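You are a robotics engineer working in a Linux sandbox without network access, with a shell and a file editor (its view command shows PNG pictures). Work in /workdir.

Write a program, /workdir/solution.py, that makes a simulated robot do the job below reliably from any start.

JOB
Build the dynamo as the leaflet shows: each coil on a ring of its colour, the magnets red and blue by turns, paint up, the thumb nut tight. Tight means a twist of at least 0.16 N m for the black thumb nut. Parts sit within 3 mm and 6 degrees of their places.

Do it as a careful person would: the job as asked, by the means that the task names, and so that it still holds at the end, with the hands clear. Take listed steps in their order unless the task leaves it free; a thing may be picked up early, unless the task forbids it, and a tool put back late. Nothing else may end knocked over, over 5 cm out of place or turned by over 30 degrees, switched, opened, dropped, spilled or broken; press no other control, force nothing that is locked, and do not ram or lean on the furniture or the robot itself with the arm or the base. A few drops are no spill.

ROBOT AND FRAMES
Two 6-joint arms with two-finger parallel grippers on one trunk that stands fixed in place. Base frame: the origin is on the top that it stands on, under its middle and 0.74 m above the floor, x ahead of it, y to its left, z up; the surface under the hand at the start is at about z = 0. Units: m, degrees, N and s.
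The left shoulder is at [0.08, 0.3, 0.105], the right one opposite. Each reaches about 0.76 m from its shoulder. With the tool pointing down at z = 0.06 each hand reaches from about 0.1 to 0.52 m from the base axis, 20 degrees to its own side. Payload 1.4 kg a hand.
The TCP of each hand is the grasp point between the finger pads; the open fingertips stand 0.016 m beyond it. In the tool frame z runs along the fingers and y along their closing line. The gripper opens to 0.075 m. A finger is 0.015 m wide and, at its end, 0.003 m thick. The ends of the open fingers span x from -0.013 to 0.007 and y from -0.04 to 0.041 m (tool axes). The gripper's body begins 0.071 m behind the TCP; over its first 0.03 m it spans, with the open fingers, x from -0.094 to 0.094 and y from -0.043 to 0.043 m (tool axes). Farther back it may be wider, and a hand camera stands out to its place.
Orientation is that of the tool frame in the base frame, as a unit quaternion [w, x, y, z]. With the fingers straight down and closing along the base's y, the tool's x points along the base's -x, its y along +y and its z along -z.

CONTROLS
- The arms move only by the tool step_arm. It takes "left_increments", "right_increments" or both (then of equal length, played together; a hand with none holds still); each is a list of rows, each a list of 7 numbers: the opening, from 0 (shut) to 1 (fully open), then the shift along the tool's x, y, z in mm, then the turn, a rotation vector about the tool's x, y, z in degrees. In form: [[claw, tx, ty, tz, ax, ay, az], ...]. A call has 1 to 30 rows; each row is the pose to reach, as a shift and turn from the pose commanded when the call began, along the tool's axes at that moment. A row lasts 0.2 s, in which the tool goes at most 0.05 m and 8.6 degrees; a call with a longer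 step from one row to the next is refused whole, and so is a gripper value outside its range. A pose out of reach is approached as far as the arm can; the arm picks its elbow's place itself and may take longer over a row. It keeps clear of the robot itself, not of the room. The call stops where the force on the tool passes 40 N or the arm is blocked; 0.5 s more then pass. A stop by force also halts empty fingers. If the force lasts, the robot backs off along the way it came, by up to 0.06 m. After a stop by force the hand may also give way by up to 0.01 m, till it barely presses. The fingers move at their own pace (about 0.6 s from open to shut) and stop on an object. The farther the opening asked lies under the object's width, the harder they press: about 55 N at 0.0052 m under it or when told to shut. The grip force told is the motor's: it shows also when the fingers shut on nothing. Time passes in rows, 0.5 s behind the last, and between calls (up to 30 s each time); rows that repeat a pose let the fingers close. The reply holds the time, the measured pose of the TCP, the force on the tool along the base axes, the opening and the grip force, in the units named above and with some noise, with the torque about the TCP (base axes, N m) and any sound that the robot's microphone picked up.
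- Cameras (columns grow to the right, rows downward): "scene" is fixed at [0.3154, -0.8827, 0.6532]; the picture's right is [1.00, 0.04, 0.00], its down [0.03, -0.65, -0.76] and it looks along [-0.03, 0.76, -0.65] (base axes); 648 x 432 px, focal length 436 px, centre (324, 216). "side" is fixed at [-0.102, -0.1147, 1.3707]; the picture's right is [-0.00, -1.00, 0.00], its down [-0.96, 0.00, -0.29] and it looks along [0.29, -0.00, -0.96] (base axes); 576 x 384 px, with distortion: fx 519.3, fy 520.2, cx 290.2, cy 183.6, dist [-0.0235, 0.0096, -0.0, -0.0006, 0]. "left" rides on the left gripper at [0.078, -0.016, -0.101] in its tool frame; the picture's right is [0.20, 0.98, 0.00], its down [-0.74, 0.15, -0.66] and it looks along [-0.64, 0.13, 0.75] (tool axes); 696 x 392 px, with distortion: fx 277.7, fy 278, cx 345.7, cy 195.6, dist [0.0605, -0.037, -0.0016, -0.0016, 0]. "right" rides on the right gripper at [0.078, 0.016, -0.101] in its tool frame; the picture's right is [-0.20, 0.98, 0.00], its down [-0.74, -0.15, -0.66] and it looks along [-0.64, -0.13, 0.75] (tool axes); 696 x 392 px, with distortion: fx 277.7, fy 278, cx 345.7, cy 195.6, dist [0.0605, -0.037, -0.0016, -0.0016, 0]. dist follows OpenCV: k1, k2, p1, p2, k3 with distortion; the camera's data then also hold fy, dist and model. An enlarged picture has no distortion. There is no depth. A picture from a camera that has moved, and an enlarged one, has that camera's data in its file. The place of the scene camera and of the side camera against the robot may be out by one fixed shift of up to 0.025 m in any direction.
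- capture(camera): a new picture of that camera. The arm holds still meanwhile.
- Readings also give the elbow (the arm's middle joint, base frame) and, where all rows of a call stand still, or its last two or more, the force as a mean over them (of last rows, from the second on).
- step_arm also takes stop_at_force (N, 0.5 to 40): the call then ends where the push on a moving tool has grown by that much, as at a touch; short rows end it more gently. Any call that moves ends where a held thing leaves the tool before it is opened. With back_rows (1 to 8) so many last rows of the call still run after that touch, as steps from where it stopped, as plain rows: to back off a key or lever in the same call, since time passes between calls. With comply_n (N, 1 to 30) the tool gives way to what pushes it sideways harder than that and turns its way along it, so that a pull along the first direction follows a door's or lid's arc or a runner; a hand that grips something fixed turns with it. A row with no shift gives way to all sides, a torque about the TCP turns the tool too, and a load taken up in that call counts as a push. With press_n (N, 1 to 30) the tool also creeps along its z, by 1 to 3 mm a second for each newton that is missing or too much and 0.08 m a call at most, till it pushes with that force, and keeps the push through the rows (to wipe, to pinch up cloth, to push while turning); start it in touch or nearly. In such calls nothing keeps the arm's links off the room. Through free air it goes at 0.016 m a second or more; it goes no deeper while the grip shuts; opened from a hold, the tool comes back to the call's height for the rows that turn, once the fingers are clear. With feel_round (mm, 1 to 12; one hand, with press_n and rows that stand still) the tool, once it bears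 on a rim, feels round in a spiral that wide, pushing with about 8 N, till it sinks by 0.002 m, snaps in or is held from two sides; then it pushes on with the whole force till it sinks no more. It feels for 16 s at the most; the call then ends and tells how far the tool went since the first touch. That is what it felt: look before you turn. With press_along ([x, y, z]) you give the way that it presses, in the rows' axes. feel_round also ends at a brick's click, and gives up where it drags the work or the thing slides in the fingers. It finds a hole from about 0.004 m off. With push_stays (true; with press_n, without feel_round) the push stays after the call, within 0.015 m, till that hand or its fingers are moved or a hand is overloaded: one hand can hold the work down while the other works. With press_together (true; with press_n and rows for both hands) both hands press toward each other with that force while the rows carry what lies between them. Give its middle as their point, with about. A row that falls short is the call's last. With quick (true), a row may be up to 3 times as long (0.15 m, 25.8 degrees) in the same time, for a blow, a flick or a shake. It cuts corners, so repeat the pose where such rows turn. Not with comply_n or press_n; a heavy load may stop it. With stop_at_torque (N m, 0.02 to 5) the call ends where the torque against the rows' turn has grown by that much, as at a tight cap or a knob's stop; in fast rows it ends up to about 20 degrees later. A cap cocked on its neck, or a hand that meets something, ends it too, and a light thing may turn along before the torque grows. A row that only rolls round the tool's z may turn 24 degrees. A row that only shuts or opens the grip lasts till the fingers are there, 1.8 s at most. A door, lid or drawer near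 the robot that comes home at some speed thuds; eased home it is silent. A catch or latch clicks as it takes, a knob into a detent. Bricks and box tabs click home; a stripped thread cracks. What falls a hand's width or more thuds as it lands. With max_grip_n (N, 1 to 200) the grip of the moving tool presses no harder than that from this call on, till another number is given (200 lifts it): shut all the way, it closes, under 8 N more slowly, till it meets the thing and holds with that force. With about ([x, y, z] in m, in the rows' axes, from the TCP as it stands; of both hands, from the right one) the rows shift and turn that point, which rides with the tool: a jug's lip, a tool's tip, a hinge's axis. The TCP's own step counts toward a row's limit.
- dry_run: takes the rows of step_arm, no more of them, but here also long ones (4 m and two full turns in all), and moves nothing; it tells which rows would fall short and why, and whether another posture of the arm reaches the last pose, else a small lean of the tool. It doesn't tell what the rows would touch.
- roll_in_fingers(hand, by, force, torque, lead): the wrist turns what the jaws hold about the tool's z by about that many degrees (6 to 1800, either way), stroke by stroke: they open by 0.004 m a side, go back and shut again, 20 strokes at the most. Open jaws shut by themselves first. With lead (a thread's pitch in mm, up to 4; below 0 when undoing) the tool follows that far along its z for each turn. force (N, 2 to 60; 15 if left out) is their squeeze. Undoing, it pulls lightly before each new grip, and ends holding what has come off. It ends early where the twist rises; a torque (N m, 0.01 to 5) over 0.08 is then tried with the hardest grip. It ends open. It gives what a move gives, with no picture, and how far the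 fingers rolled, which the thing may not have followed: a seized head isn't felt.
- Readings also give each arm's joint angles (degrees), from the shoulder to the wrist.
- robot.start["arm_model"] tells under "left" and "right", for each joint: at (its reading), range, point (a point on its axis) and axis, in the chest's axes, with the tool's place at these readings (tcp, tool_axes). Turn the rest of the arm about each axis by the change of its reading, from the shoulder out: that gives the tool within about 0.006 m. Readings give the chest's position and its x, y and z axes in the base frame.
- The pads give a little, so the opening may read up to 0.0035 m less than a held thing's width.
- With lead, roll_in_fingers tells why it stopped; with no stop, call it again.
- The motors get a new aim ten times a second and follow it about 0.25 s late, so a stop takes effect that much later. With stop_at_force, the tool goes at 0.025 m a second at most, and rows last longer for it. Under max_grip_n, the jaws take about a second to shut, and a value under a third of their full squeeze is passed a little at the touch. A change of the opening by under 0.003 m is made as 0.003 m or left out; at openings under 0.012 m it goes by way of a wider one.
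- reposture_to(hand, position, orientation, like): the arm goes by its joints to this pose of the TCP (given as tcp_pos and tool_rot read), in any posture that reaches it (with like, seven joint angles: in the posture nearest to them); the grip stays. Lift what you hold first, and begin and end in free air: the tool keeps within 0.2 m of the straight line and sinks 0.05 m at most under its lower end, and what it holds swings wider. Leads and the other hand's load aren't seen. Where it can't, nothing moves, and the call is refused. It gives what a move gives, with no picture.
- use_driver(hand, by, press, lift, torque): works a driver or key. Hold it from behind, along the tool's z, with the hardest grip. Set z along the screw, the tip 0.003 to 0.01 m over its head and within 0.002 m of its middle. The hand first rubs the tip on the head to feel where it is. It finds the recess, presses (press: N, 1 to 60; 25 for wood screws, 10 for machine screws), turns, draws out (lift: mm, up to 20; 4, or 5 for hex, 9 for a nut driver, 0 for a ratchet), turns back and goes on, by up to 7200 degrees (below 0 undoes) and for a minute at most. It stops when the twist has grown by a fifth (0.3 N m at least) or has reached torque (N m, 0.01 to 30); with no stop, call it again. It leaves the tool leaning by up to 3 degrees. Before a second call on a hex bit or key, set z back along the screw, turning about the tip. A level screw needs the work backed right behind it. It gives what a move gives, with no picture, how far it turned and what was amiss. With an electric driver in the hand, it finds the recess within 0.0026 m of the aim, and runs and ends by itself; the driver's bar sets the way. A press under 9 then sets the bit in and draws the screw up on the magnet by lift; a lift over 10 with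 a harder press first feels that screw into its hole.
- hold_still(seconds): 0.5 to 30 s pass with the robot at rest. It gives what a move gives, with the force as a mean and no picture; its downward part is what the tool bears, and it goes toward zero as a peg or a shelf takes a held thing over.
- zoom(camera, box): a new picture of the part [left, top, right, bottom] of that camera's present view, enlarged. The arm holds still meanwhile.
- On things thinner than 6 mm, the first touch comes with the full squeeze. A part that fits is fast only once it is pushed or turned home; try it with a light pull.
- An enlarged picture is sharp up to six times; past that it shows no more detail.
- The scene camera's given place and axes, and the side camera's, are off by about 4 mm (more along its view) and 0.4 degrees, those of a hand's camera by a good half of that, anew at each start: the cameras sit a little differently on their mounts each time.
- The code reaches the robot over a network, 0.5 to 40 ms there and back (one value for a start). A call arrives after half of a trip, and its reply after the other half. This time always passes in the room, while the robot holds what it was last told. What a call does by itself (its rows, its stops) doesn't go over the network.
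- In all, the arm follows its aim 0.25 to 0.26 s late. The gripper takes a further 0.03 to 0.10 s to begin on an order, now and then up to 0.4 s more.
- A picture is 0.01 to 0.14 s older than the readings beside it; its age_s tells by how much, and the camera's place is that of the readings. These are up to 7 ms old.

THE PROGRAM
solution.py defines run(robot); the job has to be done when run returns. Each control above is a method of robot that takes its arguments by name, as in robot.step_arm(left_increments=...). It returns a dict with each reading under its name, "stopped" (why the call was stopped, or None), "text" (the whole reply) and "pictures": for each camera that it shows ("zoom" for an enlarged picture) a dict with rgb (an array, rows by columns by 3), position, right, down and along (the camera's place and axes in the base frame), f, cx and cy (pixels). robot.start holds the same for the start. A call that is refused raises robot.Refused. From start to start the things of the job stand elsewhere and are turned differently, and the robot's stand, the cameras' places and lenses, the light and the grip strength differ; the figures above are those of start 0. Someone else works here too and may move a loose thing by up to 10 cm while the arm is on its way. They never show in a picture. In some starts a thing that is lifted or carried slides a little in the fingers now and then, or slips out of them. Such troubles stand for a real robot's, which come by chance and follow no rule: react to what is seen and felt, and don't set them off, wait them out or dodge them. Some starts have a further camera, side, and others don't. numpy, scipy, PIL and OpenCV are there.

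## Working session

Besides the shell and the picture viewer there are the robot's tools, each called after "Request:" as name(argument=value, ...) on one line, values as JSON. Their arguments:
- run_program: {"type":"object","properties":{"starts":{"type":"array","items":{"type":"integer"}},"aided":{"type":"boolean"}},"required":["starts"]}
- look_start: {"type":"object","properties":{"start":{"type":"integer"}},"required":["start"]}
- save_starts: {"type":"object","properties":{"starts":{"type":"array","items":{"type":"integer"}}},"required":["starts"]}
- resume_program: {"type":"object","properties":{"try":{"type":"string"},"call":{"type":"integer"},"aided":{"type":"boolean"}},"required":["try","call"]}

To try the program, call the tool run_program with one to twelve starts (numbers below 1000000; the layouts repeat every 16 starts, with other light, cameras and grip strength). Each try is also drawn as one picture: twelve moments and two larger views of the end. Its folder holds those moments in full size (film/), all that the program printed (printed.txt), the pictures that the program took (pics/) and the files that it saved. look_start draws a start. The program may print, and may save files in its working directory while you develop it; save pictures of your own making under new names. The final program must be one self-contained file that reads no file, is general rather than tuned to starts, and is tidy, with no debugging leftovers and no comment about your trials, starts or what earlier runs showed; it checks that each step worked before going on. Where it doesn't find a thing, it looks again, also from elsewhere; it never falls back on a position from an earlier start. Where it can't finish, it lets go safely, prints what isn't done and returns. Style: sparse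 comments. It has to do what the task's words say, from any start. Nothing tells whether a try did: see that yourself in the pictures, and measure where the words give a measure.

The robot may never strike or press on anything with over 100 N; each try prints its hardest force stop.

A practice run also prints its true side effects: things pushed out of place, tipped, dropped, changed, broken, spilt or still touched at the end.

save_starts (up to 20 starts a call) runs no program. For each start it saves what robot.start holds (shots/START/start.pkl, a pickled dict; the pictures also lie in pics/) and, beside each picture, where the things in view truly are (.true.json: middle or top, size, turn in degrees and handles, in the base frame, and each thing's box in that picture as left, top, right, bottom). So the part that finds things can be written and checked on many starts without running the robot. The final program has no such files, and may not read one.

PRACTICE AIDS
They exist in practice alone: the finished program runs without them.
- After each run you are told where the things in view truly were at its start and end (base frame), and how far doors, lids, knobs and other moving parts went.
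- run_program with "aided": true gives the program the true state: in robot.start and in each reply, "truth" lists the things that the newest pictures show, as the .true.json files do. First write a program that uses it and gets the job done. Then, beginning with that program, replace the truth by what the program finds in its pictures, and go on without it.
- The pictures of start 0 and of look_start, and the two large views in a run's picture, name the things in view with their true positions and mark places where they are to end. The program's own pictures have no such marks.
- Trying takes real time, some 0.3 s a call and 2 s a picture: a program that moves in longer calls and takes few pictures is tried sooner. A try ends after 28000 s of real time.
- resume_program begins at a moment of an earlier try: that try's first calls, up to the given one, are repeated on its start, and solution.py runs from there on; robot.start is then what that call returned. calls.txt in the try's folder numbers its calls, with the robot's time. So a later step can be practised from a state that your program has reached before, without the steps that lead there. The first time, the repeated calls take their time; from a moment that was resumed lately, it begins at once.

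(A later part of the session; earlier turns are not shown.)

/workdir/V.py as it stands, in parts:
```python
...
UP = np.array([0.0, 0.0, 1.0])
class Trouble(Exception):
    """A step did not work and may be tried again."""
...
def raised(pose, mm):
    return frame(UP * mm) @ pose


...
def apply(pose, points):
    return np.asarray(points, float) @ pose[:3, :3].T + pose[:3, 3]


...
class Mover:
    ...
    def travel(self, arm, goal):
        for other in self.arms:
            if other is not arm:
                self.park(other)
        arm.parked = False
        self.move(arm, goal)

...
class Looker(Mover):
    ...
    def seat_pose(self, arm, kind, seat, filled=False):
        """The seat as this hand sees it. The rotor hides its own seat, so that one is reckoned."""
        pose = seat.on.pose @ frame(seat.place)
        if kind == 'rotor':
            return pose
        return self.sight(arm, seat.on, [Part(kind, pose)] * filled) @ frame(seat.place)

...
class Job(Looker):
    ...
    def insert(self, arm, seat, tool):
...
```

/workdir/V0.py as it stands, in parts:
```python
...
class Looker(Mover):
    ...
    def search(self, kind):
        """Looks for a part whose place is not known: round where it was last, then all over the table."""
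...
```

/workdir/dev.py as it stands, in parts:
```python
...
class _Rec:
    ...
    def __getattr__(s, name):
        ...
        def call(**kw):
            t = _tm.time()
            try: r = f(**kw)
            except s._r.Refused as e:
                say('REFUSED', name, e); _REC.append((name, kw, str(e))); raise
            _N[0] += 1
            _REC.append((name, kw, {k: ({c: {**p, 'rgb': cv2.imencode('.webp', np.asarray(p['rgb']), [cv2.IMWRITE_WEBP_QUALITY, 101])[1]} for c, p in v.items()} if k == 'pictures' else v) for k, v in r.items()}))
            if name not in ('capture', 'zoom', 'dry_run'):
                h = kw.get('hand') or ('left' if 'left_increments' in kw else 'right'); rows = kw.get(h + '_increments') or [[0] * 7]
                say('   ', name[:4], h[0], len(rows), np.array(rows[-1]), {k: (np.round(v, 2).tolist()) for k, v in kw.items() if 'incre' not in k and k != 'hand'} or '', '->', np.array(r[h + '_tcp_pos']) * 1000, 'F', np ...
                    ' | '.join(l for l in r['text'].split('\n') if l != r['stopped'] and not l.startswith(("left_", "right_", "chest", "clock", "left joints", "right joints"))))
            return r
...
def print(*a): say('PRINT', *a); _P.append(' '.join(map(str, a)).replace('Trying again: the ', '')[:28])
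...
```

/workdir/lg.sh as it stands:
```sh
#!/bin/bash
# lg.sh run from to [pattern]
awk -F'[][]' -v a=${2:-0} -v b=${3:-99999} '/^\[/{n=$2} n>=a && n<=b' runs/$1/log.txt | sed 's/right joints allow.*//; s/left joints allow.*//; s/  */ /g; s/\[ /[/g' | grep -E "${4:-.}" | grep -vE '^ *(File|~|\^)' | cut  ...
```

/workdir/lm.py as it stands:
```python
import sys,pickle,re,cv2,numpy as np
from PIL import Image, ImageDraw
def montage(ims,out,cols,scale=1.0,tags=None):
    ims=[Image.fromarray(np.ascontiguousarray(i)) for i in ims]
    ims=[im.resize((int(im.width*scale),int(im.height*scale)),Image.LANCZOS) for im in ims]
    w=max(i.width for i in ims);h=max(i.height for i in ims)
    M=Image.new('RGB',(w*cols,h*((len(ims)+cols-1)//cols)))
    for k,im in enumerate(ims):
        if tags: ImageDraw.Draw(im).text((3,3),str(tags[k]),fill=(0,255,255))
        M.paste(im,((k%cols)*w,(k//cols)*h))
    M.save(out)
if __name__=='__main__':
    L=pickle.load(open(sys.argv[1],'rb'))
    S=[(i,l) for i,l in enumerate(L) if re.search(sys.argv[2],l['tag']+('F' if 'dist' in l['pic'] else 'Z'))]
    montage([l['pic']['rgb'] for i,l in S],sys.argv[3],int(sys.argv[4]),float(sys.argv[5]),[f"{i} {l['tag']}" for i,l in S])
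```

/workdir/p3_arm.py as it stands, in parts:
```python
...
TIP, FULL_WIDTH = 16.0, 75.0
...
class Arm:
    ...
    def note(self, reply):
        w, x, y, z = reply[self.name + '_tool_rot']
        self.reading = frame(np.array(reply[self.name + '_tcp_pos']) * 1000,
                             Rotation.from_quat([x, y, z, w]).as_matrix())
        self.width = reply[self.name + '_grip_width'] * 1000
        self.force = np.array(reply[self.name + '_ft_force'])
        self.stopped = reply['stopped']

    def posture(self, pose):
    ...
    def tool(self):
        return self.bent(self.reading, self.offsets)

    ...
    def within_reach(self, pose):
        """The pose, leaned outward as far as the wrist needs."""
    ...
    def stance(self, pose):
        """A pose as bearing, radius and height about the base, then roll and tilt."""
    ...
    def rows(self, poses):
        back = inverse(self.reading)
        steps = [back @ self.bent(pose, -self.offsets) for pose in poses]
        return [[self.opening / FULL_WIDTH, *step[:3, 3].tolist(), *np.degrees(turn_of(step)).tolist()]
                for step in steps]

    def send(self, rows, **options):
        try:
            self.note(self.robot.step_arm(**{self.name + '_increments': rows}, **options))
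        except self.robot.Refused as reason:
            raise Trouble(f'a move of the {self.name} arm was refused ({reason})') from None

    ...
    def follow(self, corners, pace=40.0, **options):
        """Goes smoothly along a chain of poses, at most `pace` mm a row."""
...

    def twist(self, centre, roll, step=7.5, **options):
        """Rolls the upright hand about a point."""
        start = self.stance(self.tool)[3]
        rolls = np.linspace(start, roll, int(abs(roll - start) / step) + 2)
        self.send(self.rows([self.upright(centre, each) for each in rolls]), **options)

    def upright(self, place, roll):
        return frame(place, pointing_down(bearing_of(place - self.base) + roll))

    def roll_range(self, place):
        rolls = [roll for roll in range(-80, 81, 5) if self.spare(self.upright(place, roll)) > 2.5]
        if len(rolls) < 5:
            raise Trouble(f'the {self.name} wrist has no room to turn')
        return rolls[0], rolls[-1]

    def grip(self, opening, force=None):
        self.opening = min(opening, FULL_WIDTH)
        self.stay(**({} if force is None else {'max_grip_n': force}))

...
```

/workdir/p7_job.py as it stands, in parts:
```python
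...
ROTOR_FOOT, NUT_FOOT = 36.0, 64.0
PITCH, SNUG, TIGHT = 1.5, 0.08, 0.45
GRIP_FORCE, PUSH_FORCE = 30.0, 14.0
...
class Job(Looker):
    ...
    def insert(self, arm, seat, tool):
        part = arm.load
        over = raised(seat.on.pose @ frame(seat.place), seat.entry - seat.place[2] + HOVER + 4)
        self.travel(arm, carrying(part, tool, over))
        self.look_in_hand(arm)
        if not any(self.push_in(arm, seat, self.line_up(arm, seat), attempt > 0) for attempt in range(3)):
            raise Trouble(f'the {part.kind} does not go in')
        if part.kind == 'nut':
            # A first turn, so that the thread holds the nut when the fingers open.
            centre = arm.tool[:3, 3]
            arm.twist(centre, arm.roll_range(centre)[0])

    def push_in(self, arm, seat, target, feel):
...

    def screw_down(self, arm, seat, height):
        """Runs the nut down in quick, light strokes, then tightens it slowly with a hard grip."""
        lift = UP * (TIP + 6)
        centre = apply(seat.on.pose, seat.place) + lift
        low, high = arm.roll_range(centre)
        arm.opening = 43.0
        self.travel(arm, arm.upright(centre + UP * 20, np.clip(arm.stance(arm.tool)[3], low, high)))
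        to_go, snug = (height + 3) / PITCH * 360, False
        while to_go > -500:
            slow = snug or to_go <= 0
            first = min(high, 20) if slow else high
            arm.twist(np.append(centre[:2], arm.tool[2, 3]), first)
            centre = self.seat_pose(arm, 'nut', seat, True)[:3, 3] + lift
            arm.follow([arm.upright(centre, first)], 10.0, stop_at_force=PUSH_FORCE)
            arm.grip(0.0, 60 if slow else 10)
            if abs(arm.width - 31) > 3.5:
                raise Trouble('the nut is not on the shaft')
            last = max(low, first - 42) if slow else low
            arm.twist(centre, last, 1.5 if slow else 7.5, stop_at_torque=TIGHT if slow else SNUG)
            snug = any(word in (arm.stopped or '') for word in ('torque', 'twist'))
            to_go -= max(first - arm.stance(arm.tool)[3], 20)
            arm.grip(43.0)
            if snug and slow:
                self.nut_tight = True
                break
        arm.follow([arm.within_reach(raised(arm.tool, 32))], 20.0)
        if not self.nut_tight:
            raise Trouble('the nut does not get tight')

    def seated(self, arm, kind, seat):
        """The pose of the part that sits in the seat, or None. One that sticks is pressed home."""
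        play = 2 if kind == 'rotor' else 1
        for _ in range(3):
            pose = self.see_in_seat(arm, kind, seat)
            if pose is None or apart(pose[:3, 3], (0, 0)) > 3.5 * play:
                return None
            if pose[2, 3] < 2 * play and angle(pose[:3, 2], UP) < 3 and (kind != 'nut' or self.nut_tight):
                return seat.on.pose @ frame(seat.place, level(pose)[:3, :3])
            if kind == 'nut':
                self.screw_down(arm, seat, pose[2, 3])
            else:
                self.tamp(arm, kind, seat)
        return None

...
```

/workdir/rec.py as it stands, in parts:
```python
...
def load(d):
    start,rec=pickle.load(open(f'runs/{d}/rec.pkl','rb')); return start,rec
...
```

```bash
cd /workdir && sed -n 286,320p p4_bench.py; sed -n 1,86p p5_move.py; cat build.py; cat x_slip.py
```

```text
        return np.array(posts, float)

    def headroom(self, points, margin, posts, floor=0.0):
        """How far the points could sink before they come within `margin` of something below."""
        near = np.hypot(points[:, :1] - posts[:, 0], points[:, 1:2] - posts[:, 1]) < posts[:, 2] + margin
        behind = self.behind_front(points, 2 * margin + 8)
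        ground = np.maximum((near * posts[:, 4]).max(1), np.clip(behind * LEAFLET_SLOPE, floor, 290))
        return (points[:, 2] - ground).min()

    def beyond_robot(self, place):
        """The place, moved ahead till a hand there is well clear of the mast and the arms' bases."""
        x, y, z = place
        for post_x, post_y, _ in [(0, 0, 0)] + [arm.base for arm in self.arms]:
            x = max(x, post_x + np.sqrt(max(ROBOT_ZONE ** 2 - (y - post_y) ** 2, 0)))
        return np.array([x, y, z])

    def free_spots(self, part, arms):
        """Places on the table with room for the part, the handiest for these arms first."""
        posts = self.posts(arms[0], [part])
        spots = grid(480, 15) + (480, 0, 0)
        room = (np.hypot(spots[:, :1] - posts[:, 0], spots[:, 1:2] - posts[:, 1]) - posts[:, 2]).min(1)
        room = np.minimum(room, -self.behind_front(spots, 40)) - part.shape.radius
        strain = sum(np.maximum(abs(np.linalg.norm((spots - arm.base)[:, :2], axis=1) - 320) - 80, 0) for arm in arms)
        costs = strain + 6 * np.maximum(45 - room, 0) + 0.1 * np.linalg.norm(spots - part.place, axis=1)
        costs += np.maximum(190 - spots[:, 0], 0)
        costs[(room < 15) | (spots[:, 0] < 110 + part.shape.radius)] = np.inf
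        return spots[np.argsort(costs)[:min(40, np.isfinite(costs).sum())]]

    def solids_round(self, part, pose):
        others = [other for other in self.parts + [self.stator] if other is not part
                  and not isinstance(other.on, Arm) and apart(other.place, pose[:3, 3]) < 200]
        return [solid for other in others for solid in other.solids(pose)]
# How high above a part's foot the fingertips take it, how wide it is there, how the hand may lean
# when it mounts the part, and the opening with which the fingertips can press on the part's top.
Hold = namedtuple('Hold', 'bite width leans straddle')
HOLDS = {'sleeve': Hold(9, 18, (0, 8, 16), 13), 'bearing': Hold(2.8, 30, (0, 8), 19),
         'rotor': Hold(11, 42, (0, 8, 16), 33), 'nut': Hold(4.5, 32, (0,), 19),
         **dict.fromkeys(COILS, Hold(4, 36, (0, 8, 16), 24)), **dict.fromkeys(MAGNETS, Hold(8.5, 25, (0, 8), 13))}
LEANS, ROLLS, SIDEWAYS = range(-32, 39, 7), range(-110, 111, 10), (-90, -80, 80, 90)


def pinching(arm, point, roll, lean):
    axes = pointing_down(bearing_of(point - arm.base) + roll, lean)
    return frame(point - 11 * axes[:, 2], axes)


def tip_depth(lean):
    return 5 * np.cos(np.radians(lean)) + 7 * abs(np.sin(np.radians(lean)))


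def landing_cost(part, tilt):
    """Let go at this tilt, a part falls upright, on its side or upside down: ever more work is left."""
    tilt = abs(wrap(tilt, 180 if part.kind in REVERSIBLE else 360))
    beyond = min(tilt, 180 - tilt) - np.degrees(np.arctan2(part.shape.radius, part.shape.height / 2))
    rest = 90 if beyond > 0 else 180 * round(tilt / 180)
    return rest / 6 + abs(tilt - rest) / 6 + max(18 - abs(beyond), 0) / 2


def carrying(part, tool, goal):
    """The pose of the tool, turned as little as can be from `tool`, that brings the held part to the goal."""
    axes = between(tool[:3, :3] @ part.local[:3, 2], goal[:3, 2]) @ tool[:3, :3]
    return frame(goal[:3, 3] - axes @ part.local[:3, 3], axes)


class Mover:
    """Plans grasps and takes the hands about, one at a time, while the other arm is parked."""

    def __init__(self, robot, bench):
        self.robot, self.bench, self.arms = robot, bench, bench.arms
        self.caution = 0.0

    def travel(self, arm, goal):
        for other in self.arms:
            if other is not arm:
                self.park(other)
        arm.parked = False
        self.move(arm, goal)

    def park(self, arm):
        if not arm.parked:
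            self.move(arm, arm.home)
            arm.parked = True

    def way_out(self, arm, stance):
        place = self.bench.beyond_robot(arm.pose_at(stance)[:3, 3])
        return np.array([bearing_of(place - arm.base), apart(place, arm.base), *stance[2:]])

    def routes(self, arm, first, last):
        """Chains of stances from the first to the last: the straight one, then detours."""
        def leg(a, b, timing=1.0, bulge=0.0):
            span = abs(b - a)
            shares = np.linspace(0, 1, int(max(span[0] / 2, span[1] / 14, span[3] / 5)) + 2)
            stances = a + (b - a) * shares[:, None]
            stances[:, 3] = a[3] + (b - a)[3] * (shares ** timing if timing > 0 else 1 - (1 - shares) ** -timing)
            stances[:, 1] += bulge * np.sin(np.pi * shares)
            return stances

        if (abs(last - first)[[0, 1, 3]] < (6, 35, 25)).all():
            yield leg(first, last)
            return
        out, back = self.way_out(arm, first), self.way_out(arm, last)
        for timing, bulge in ((1, 0), (3, 0), (-3, 0), (1, -70), (1, 70)):
            middle = [self.way_out(arm, stance) for stance in leg(out, back, timing, bulge)]
            yield np.vstack([leg(first, out), middle, leg(back, last)])

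    def move(self, arm, goal):
        """Goes to a pose, no higher than the things on the way need."""
        goal = arm.within_reach(goal)
        first, last = arm.stance(arm.tool), arm.stance(goal)
        points = np.vstack([hand_points(round(width)) for width in (arm.width, max(arm.opening, arm.width))])
        if arm.load is not None:
            rings = [arm.load.outline(-inset) for inset in range(0, int(arm.load.shape.radius), 14)]
            points = np.vstack([points, apply(inverse(arm.tool), np.vstack(rings))])
        posts = self.bench.posts(arm)
        floor = 19.0 if apart(goal[:3, 3], arm.tool[:3, 3]) > 40 else 0.0
        options = []
        for stances in self.routes(arm, first, last):
            rooms = np.array([self.bench.headroom(apply(arm.pose_at(stance), points), 10, posts, floor)
import sys,glob
parts=[open(f).read().strip('\n') for f in sorted(glob.glob('p[0-9]_*.py'))]
base='\n\n\n'.join(parts)+'\n'
open('V.py','w').write(base)
open('solution.py','w').write(base+''.join('\n\n'+open(f).read() for f in sys.argv[1:]))
# dev: let parts fall during the carry, unknown to the program
_ins0 = Job.insert
_DONE = []
def _ins1(J, arm, seat, tool):
    part = arm.load
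    if not hasattr(J, 'rng'): J.rng = np.random.default_rng(int(J.stator.place[1] * 1e6) % 99991)
    rng = J.rng
    if len(_DONE) < 4 and _DONE.count(part.kind) < 1 and rng.random() < (0.17 if part.kind in COILS else 0.4):
        _DONE.append(part.kind)
        goal = apply(seat.on.pose, seat.place)
        spot = part.place + (goal - part.place) * rng.uniform(0.35, 0.95)
        near = apart(spot, J.stator.place) - part.shape.radius
        spot[2] = 20 + (85 if near < 30 else 65 if near < 110 else 45)
        lean = rng.uniform(0, 25)
        pose = frame(spot, pointing_down(bearing_of(spot - arm.base) + rng.uniform(-40, 40), lean))
        J.travel(arm, pose)
        say('SLIP', part.kind, part.middle, 'lean', lean)
        _P.append(f'*{part.kind}')
        arm.grip(arm.width + 12); arm.grip(0.0)
        arm.check_hold()
    return _ins0(J, arm, seat, tool)
Job.insert = _ins1
```

```bash
cd /workdir && mkdir -p bak/6 && cp p*.py bak/6/ && python3 - <<'E'
import re
def sub(f,a,b):
    s=open(f).read(); assert s.count(a)==1,(f,a,s.count(a)); open(f,'w').write(s.replace(a,b))
sub('p3_arm.py',"""        self.stopped = reply['stopped']
""","""        self.torque = np.array(reply[self.name + '_wrist_torque'])
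        self.stopped = reply['stopped']
""")
sub('p3_arm.py',"""    def twist(self, centre, roll, step=7.5, **options):
        \"\"\"Rolls the upright hand about a point.\"\"\"
        start = self.stance(self.tool)[3]
        rolls = np.linspace(start, roll, int(abs(roll - start) / step) + 2)
""","""    def twist(self, centre, roll, **options):
        \"\"\"Rolls the upright hand about a point.\"\"\"
        start = self.stance(self.tool)[3]
        rolls = np.linspace(start, roll, int(abs(roll - start) / 7.2) + 2)[1:]
""")
sub('p7_job.py',"PITCH, SNUG, TIGHT = 1.5, 0.08, 0.45","""# The thread's pitch, and twists in N m. A reading of TIGHT leaves 0.16 well covered after the wrist's friction.
PITCH, SNUG, TIGHT = 1.5, 0.08, 0.27""")
sub('p7_job.py',"""            arm.twist(centre, arm.roll_range(centre)[0])
""","""            arm.follow([arm.upright(centre, arm.roll_range(centre)[0])])
""")
s=open('p7_job.py').read()
a=s.index("    def screw_down"); b=s.index("    def seated")
s=s[:a]+'''    def screw_down(self, arm, seat, height):
        """Runs the nut down in quick, light strokes, then tightens it slowly with a hard grip."""
        lift = UP * (TIP + 6)
        centre = apply(seat.on.pose, seat.place) + lift
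        low, high = arm.roll_range(centre)
        arm.opening = 43.0
        self.travel(arm, arm.upright(centre + UP * 20, np.clip(arm.stance(arm.tool)[3], low, high)))
        to_go, snug, self.nut_tight = (height + 3) / PITCH * 360, False, False
        while to_go > -300 and not self.nut_tight:
            slow = snug or to_go <= 0
            first = min(high, 20) if slow else high
            arm.follow([arm.upright(np.append(centre[:2], arm.tool[2, 3]), first)])
            centre = self.seat_pose(arm, 'nut', seat, True)[:3, 3] + lift
            arm.follow([arm.upright(centre, first)], 10.0, stop_at_force=PUSH_FORCE)
            arm.grip(0.0, 60 if slow else 10)
            if abs(arm.width - 31) > 3.5:
                raise Trouble('the nut is not on the shaft')
            if slow:
                self.nut_tight = self.tighten(arm, min(first - low, 44))
                snug = arm.torque[2] > 2 * SNUG
            else:
                arm.twist(centre, low, stop_at_torque=SNUG)
                snug = arm.stopped is not None
            to_go -= max(first - arm.stance(arm.tool)[3], 20)
            arm.grip(43.0)
        arm.follow([arm.within_reach(raised(arm.tool, 32))], 20.0)
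        if not self.nut_tight:
            raise Trouble('the nut does not get tight')

    @staticmethod
    def tighten(arm, degrees):
        """Turns the gripped nut in small steps; tells whether two in a row met the full twist."""
        before = 0.0
        for _ in range(int(degrees // 4)):
            arm.send([[0, 0, 0, 0, 0, 0, roll] for roll in (2, 4, 4)])
            if min(before, arm.torque[2]) > TIGHT:
                return True
            before = arm.torque[2]
        return False

'''+s[b:]
open('p7_job.py','w').write(s)
sub('dev.py',"if 'stop_at_torque' in kw or kw.get('max_grip_n') in (10, 60)","if 'stop_at_torque' in kw or kw.get('max_grip_n') in (10, 60) or rows[-1][1:] == [0, 0, 0, 0, 0, 4]")
E
grep -n "twist" p*.py; W=220 ./lg.sh 017_start51 0 9999 'nut|SLIP|PRINT' | grep -v "sight" | head -40
```

```text
p3_arm.py:99:            twist = turn(axis * offset)
p3_arm.py:100:            pose = frame(point - twist @ point, twist) @ pose
p3_arm.py:189:    def twist(self, centre, roll, **options):
p7_job.py:5:# The thread's pitch, and twists in N m. A reading of TIGHT leaves 0.16 well covered after the wrist's friction.
p7_job.py:264:                arm.twist(centre, low, stop_at_torque=SNUG)
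p7_job.py:274:        """Turns the gripped nut in small steps; tells whether two in a row met the full twist."""
 nut@[455.9 -496.1 0. ] 1.1 missing ['bearing', 'blue'] [718. 718. 718. 718. 718. 718. 718. 528. 528. 528. 528. 528. 528. 528. 718. 718. 718. 718. 718. 718. 718. 718. 718.] [array([1.1 , 0.94, -1.57, -0.69, -0.35, -4.15]
[183] SLIP sleeve [364.08 73.11 49.54] lean 21.16
[185] PRINT Trying again: the sleeve slipped out of the fingers.
[317] PRINT Trying again: the bearing has tilted in the fingers.
[333] SLIP bearing [286.49 -32.65 70.69] lean 22.48
[335] PRINT Trying again: the bearing slipped out of the fingers.
[455] SLIP blue [256.33 -294.25 47.85] lean 1.49
[457] PRINT Trying again: the blue slipped out of the fingers.
[484] >> mount nut seat(rotor,[0. 0. 28.])
[484] << plan nut@[455.9 -496.1 0. ] seat(rotor,[0. 0. 28.]) = (right, 0, [306.9 -106.75 84.5 ] tilt [180. 0.] yaw -141.9)
[484] >> pick right nut@[455.9 -496.1 0. ] 0 0.00
[486] << close_look right nut@[451.5 -496.9 -0.6] fit([451.4 -496.86 -1.39] tilt [-0.77 -0.2 ] yaw 0.0 q 1.00/1.00 n 180)
[492] SLIP nut [377.5 -299.17 49.06] lean 3.68
[494] PRINT Trying again: the nut slipped out of the fingers.
[500] << see_in_seat right nut seat(rotor,[0. 0. 28.]) fit([306.35 -105.94 36.7 ] tilt [0.44 -0.2 ] yaw 3.9 q 0.95/0.95 n 512)
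[500] >> examine nut [377.84 -300.25 49.86]
[503] << plan nut@[413.4 -309. 0. ] seat(rotor,[0. 0. 28.]) = (right, 0, [306.81 -106.87 84.5 ] tilt [180. 0.] yaw -141.9)
[503] >> pick right nut@[413.4 -309. 0. ] 0 0.00
[505] << close_look right nut@[418.8 -309.7 -4.7] fit([417.74 -309.79 -7.79] tilt [0.1 -0.03] yaw 0.0 q 0.81/0.81 n 170)
[523] << see_in_seat right nut seat(rotor,[0. 0. 28.]) = [-0. -0. -3.75] tilt [0. 0.] yaw 0.0 fit([308.2 -106.16 36.46] tilt [0.23 -0.46] yaw 3.8 q 0.93/0.93 n 472)
[573] !! screw_down Trouble the nut does not get tight
[573] PRINT Trying again: the nut does not get tight.
[579] << see_in_seat right nut seat(rotor,[0. 0. 28.]) = [-0. -0. -4.] tilt [0. 0.] yaw 0.0 fit([307.2 -107.36 36.01] tilt [0.19 -0.24] yaw 4.1 q 0.92/0.92 n 522)
[623] !! screw_down Trouble the nut does not get tight
[623] PRINT Trying again: the nut does not get tight.
[629] << see_in_seat right nut seat(rotor,[0. 0. 28.]) = [-0. -0. -3.75] tilt [0. 0.] yaw 0.0 fit([306.89 -106.63 36.01] tilt [0.25 -0.21] yaw 2.7 q 0.93/0.93 n 520)
[679] !! screw_down Trouble the nut does not get tight
[679] PRINT Trying again: the nut does not get tight.
[685] << see_in_seat right nut seat(rotor,[0. 0. 28.]) = [-0. -0. -3.5] tilt [0. 0.] yaw 0.0 fit([306.17 -106.72 36.1 ] tilt [0.19 -0.2 ] yaw 2.5 q 0.95/0.95 n 499)
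[747] !! screw_down Trouble the nut does not get tight
[747] PRINT Trying again: the nut does not get tight.
[753] << see_in_seat right nut seat(rotor,[0. 0. 28.]) = [-0. -0. -3.5] tilt [0. 0.] yaw 0.0 fit([307.4 -107.66 35.91] tilt [0.16 -0.19] yaw 1.2 q 0.93/0.93 n 522)
[815] !! screw_down Trouble the nut does not get tight
[815] PRINT Trying again: the nut does not get tight.
[821] << see_in_seat right nut seat(rotor,[0. 0. 28.]) = [-0. -0. -3.75] tilt [0. 0.] yaw 0.0 fit([306.34 -106.89 36.02] tilt [0.08 -0.03] yaw 0.2 q 0.93/0.93 n 516)
[871] !! screw_down Trouble the nut does not get tight
[871] PRINT Trying again: the nut does not get tight.
[877] << see_in_seat right nut seat(rotor,[0. 0. 28.]) = [-0. -0. -3.75] tilt [0. 0.] yaw 0.0 fit([306.06 -106.96 35.74] tilt [0.14 -0.07] yaw 0.3 q 0.94/0.94 n 500)
[927] !! screw_down Trouble the nut does not get tight
[927] PRINT Trying again: the nut does not get tight.
```

```bash
cd /workdir && python3 - <<'E'
import re,glob,collections,numpy as np
D=collections.defaultdict(list)
for f in sorted(glob.glob('runs/01[357]_*/log.txt')):
    for l in open(f):
        m=re.search(r'<< close_look (\w+) (\w+)@\[([^]]*)\] fit\(\[([^]]*)\] tilt \[([^]]*)\] yaw \S+ q (\S+)/(\S+) n (\d+)',l)
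        if m:
            z=float(m[4].split()[2]); D[m[2]].append((z,float(m[6]),f[5:-8],l[:6]))
for k,v in D.items():
    z=np.array([x[0] for x in v]); q=np.array([x[1] for x in v])
    print(k,len(v),'z',np.percentile(z,[0,5,50,95,100]).round(1),'q',np.percentile(q,[0,5,25,50]).round(2))
    print('    ',[x for x in v if abs(x[0])>4.5 or (k=='nut' and x[1]<0.93)])
E
python3 rec.py v/a.png 2 1 017_start51:485,504 ; cat rec.py | head -30
```

```text
green 95 z [-4.3 -2.4 -0.   4.5  6.1] q [0.86 1.   1.   1.  ]
     [(4.64, 1.0, '013_start1', '[45] <'), (5.75, 1.0, '013_start27', '[31] <'), (5.29, 1.0, '013_start7', '[34] <'), (4.85, 1.0, '017_start53', '[46] <'), (6.13, 1.0, '017_start59', '[59] <')]
white 96 z [-4.3 -2.8  0.3  3.1  5. ] q [0.83 1.   1.   1.  ]
     [(4.99, 1.0, '015_start38', '[176] ')]
yellow 106 z [-3.9 -3.   0.1  3.6  8. ] q [0.86 1.   1.   1.  ]
     [(6.17, 1.0, '013_start27', '[133] '), (4.65, 1.0, '013_start28', '[152] '), (8.0, 1.0, '017_start59', '[218] '), (5.58, 1.0, '017_start60', '[272] ')]
sleeve 46 z [-7.3 -4.3 -0.3  2.4  2.8] q [0.92 0.96 0.98 0.99]
     [(-6.77, 1.0, '013_start27', '[153] '), (-7.28, 0.99, '017_start59', '[238] ')]
bearing 104 z [-5.1 -4.1 -1.2  2.4  4. ] q [0.99 1.   1.   1.  ]
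     [(-5.04, 1.0, '013_start7', '[180] '), (-5.09, 1.0, '015_start30', '[254] '), (-5.1, 1.0, '015_start42', '[283] ')]
rotor 42 z [-2.2 -1.6 -0.3  0.7  2.5] q [0.94 0.94 0.96 0.97]
     []
red 76 z [-1.2 -0.9  1.8  3.9  4.4] q [0.85 0.9  0.96 0.99]
     []
blue 70 z [-7.9 -2.3  0.6  5.2  6.7] q [0.78 0.96 1.   1.  ]
     [(6.71, 1.0, '013_start8', '[295] '), (5.21, 0.99, '015_start40', '[327] '), (5.11, 1.0, '015_start42', '[372] '), (5.23, 1.0, '015_start5', '[438] '), (4.89, 0.99, '017_start53', '[510] '), (-7.92, 0.78, '017_start53', '[1545]'), (5.94, 0.93, '017_start56', '[986] ')]
nut 38 z [-7.8 -4.7 -1.3  0.9  1.1] q [0.81 0.96 0.98 0.98]
     [(-4.69, 0.99, '015_start39', '[353] '), (-4.75, 0.98, '015_start9', '[394] '), (-7.79, 0.81, '017_start51', '[505] ')]
import pickle,cv2,sys,numpy as np
from lm import montage
def load(d):
    start,rec=pickle.load(open(f'runs/{d}/rec.pkl','rb')); return start,rec
def pic(r):
    p=dict(list(r['pictures'].values())[0]); p['rgb']=cv2.imdecode(p['rgb'],1); return p
class Done(BaseException): pass
class Replay:
    replay=True
    class Refused(Exception): pass
    def __init__(s,d,upto=None): s.start,s.rec=load(d); s.i=0; s.upto=upto
    def __getattr__(s,name):
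        def call(**kw):
            if s.i>=len(s.rec) or s.i==s.upto: raise Done('end')
            n,k,r=s.rec[s.i]
            if n!=name: raise Done(f'diverged at {s.i+1}: {name} vs {n}')
            s.i+=1
            if isinstance(r,str): raise s.Refused(r)
            r=dict(r); r['pictures']={c:{**p,'rgb':cv2.imdecode(p['rgb'],1)} for c,p in r.get('pictures',{}).items()}
            return r
        return call
if __name__=='__main__':
    # rec.py out cols scale run:1,2,3 run:capture ...
    ims=[];tags=[]
    for a in sys.argv[4:]:
        d,sel=a.split(':'); st,rec=load(d)
        if sel in('capture','zoom'): idx=[i+1 for i,x in enumerate(rec) if x[0]==sel]
        else:
            idx=[]
            for t in sel.split(','):Traceback (most recent call last):
  File "/workdir/rec.py", line 33, in <module>
    for i in idx: ims.append((255*(pic(rec[i-1][2])['rgb']/255)**.8).astype(np.uint8)); tags.append(f'{d} {i}')
                                   ~~~^^^^^^^^^^^^^
  File "/workdir/rec.py", line 6, in pic
    p=dict(list(r['pictures'].values())[0]); p['rgb']=cv2.imdecode(p['rgb'],1); return p
           ~~~~~~~~~~~~~~~~~~~~~~~~~~~~^^^
IndexError: list index out of range
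```

```bash
cd /workdir && python3 rec.py v/a.png 2 1 017_start51:486,505,502,507 2>&1 | tail -2 || true; python3 - <<'E'
import sys; sys.path.insert(0,'/workdir')
import os; os.chdir('/workdir')
from rec import load
st,rec=load('017_start51')
print([(i+1,x[0]) for i,x in enumerate(rec) if 483<i<512 and x[0] in('zoom','capture')])
E
```

```text
           ~~~~~~~~~~~~~~~~~~~~~~~~~~~~^^^
IndexError: list index out of range
[(486, 'zoom'), (491, 'zoom'), (499, 'zoom'), (500, 'zoom'), (502, 'capture'), (503, 'zoom'), (505, 'zoom'), (510, 'zoom'), (512, 'zoom')]
```

```bash
cd /workdir && python3 rec.py v/a.png 2 1 017_start51:486,505,491,510
```

```text
(no output)
```

View /workdir/v/a.png

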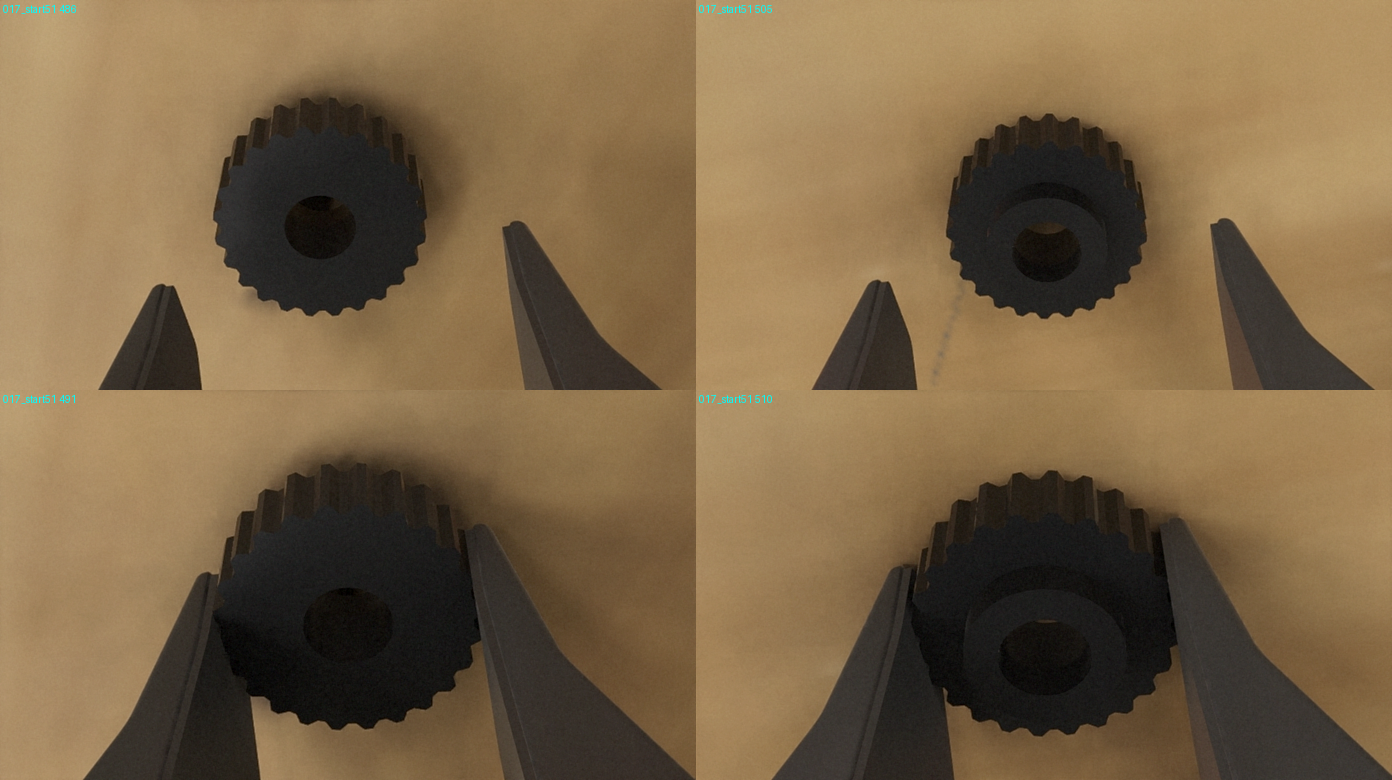

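```bash
cd /workdir && python3 build.py dev.py && python3 -m pyflakes V.py 2>/dev/null; OMP_NUM_THREADS=1 timeout 500 python3 fake.py 3 2>&1 | tail -3
```

```text
Trying again: the nut does not get tight.
Trying again: the nut does not get tight.
3 (28, 'white[466.  17.]') 4s sim 1782s gre:r0 whi:r0 yel:l0 gre:l0 whi:l16 yel:r0 sle:l16 bea:l0 bea:r0 rot:r0 bea:l0 bea:r0 red:r0 red:r0 blu:r0 blu:r0 nut:r0 GiveUp('the nut could not be mounted')
```

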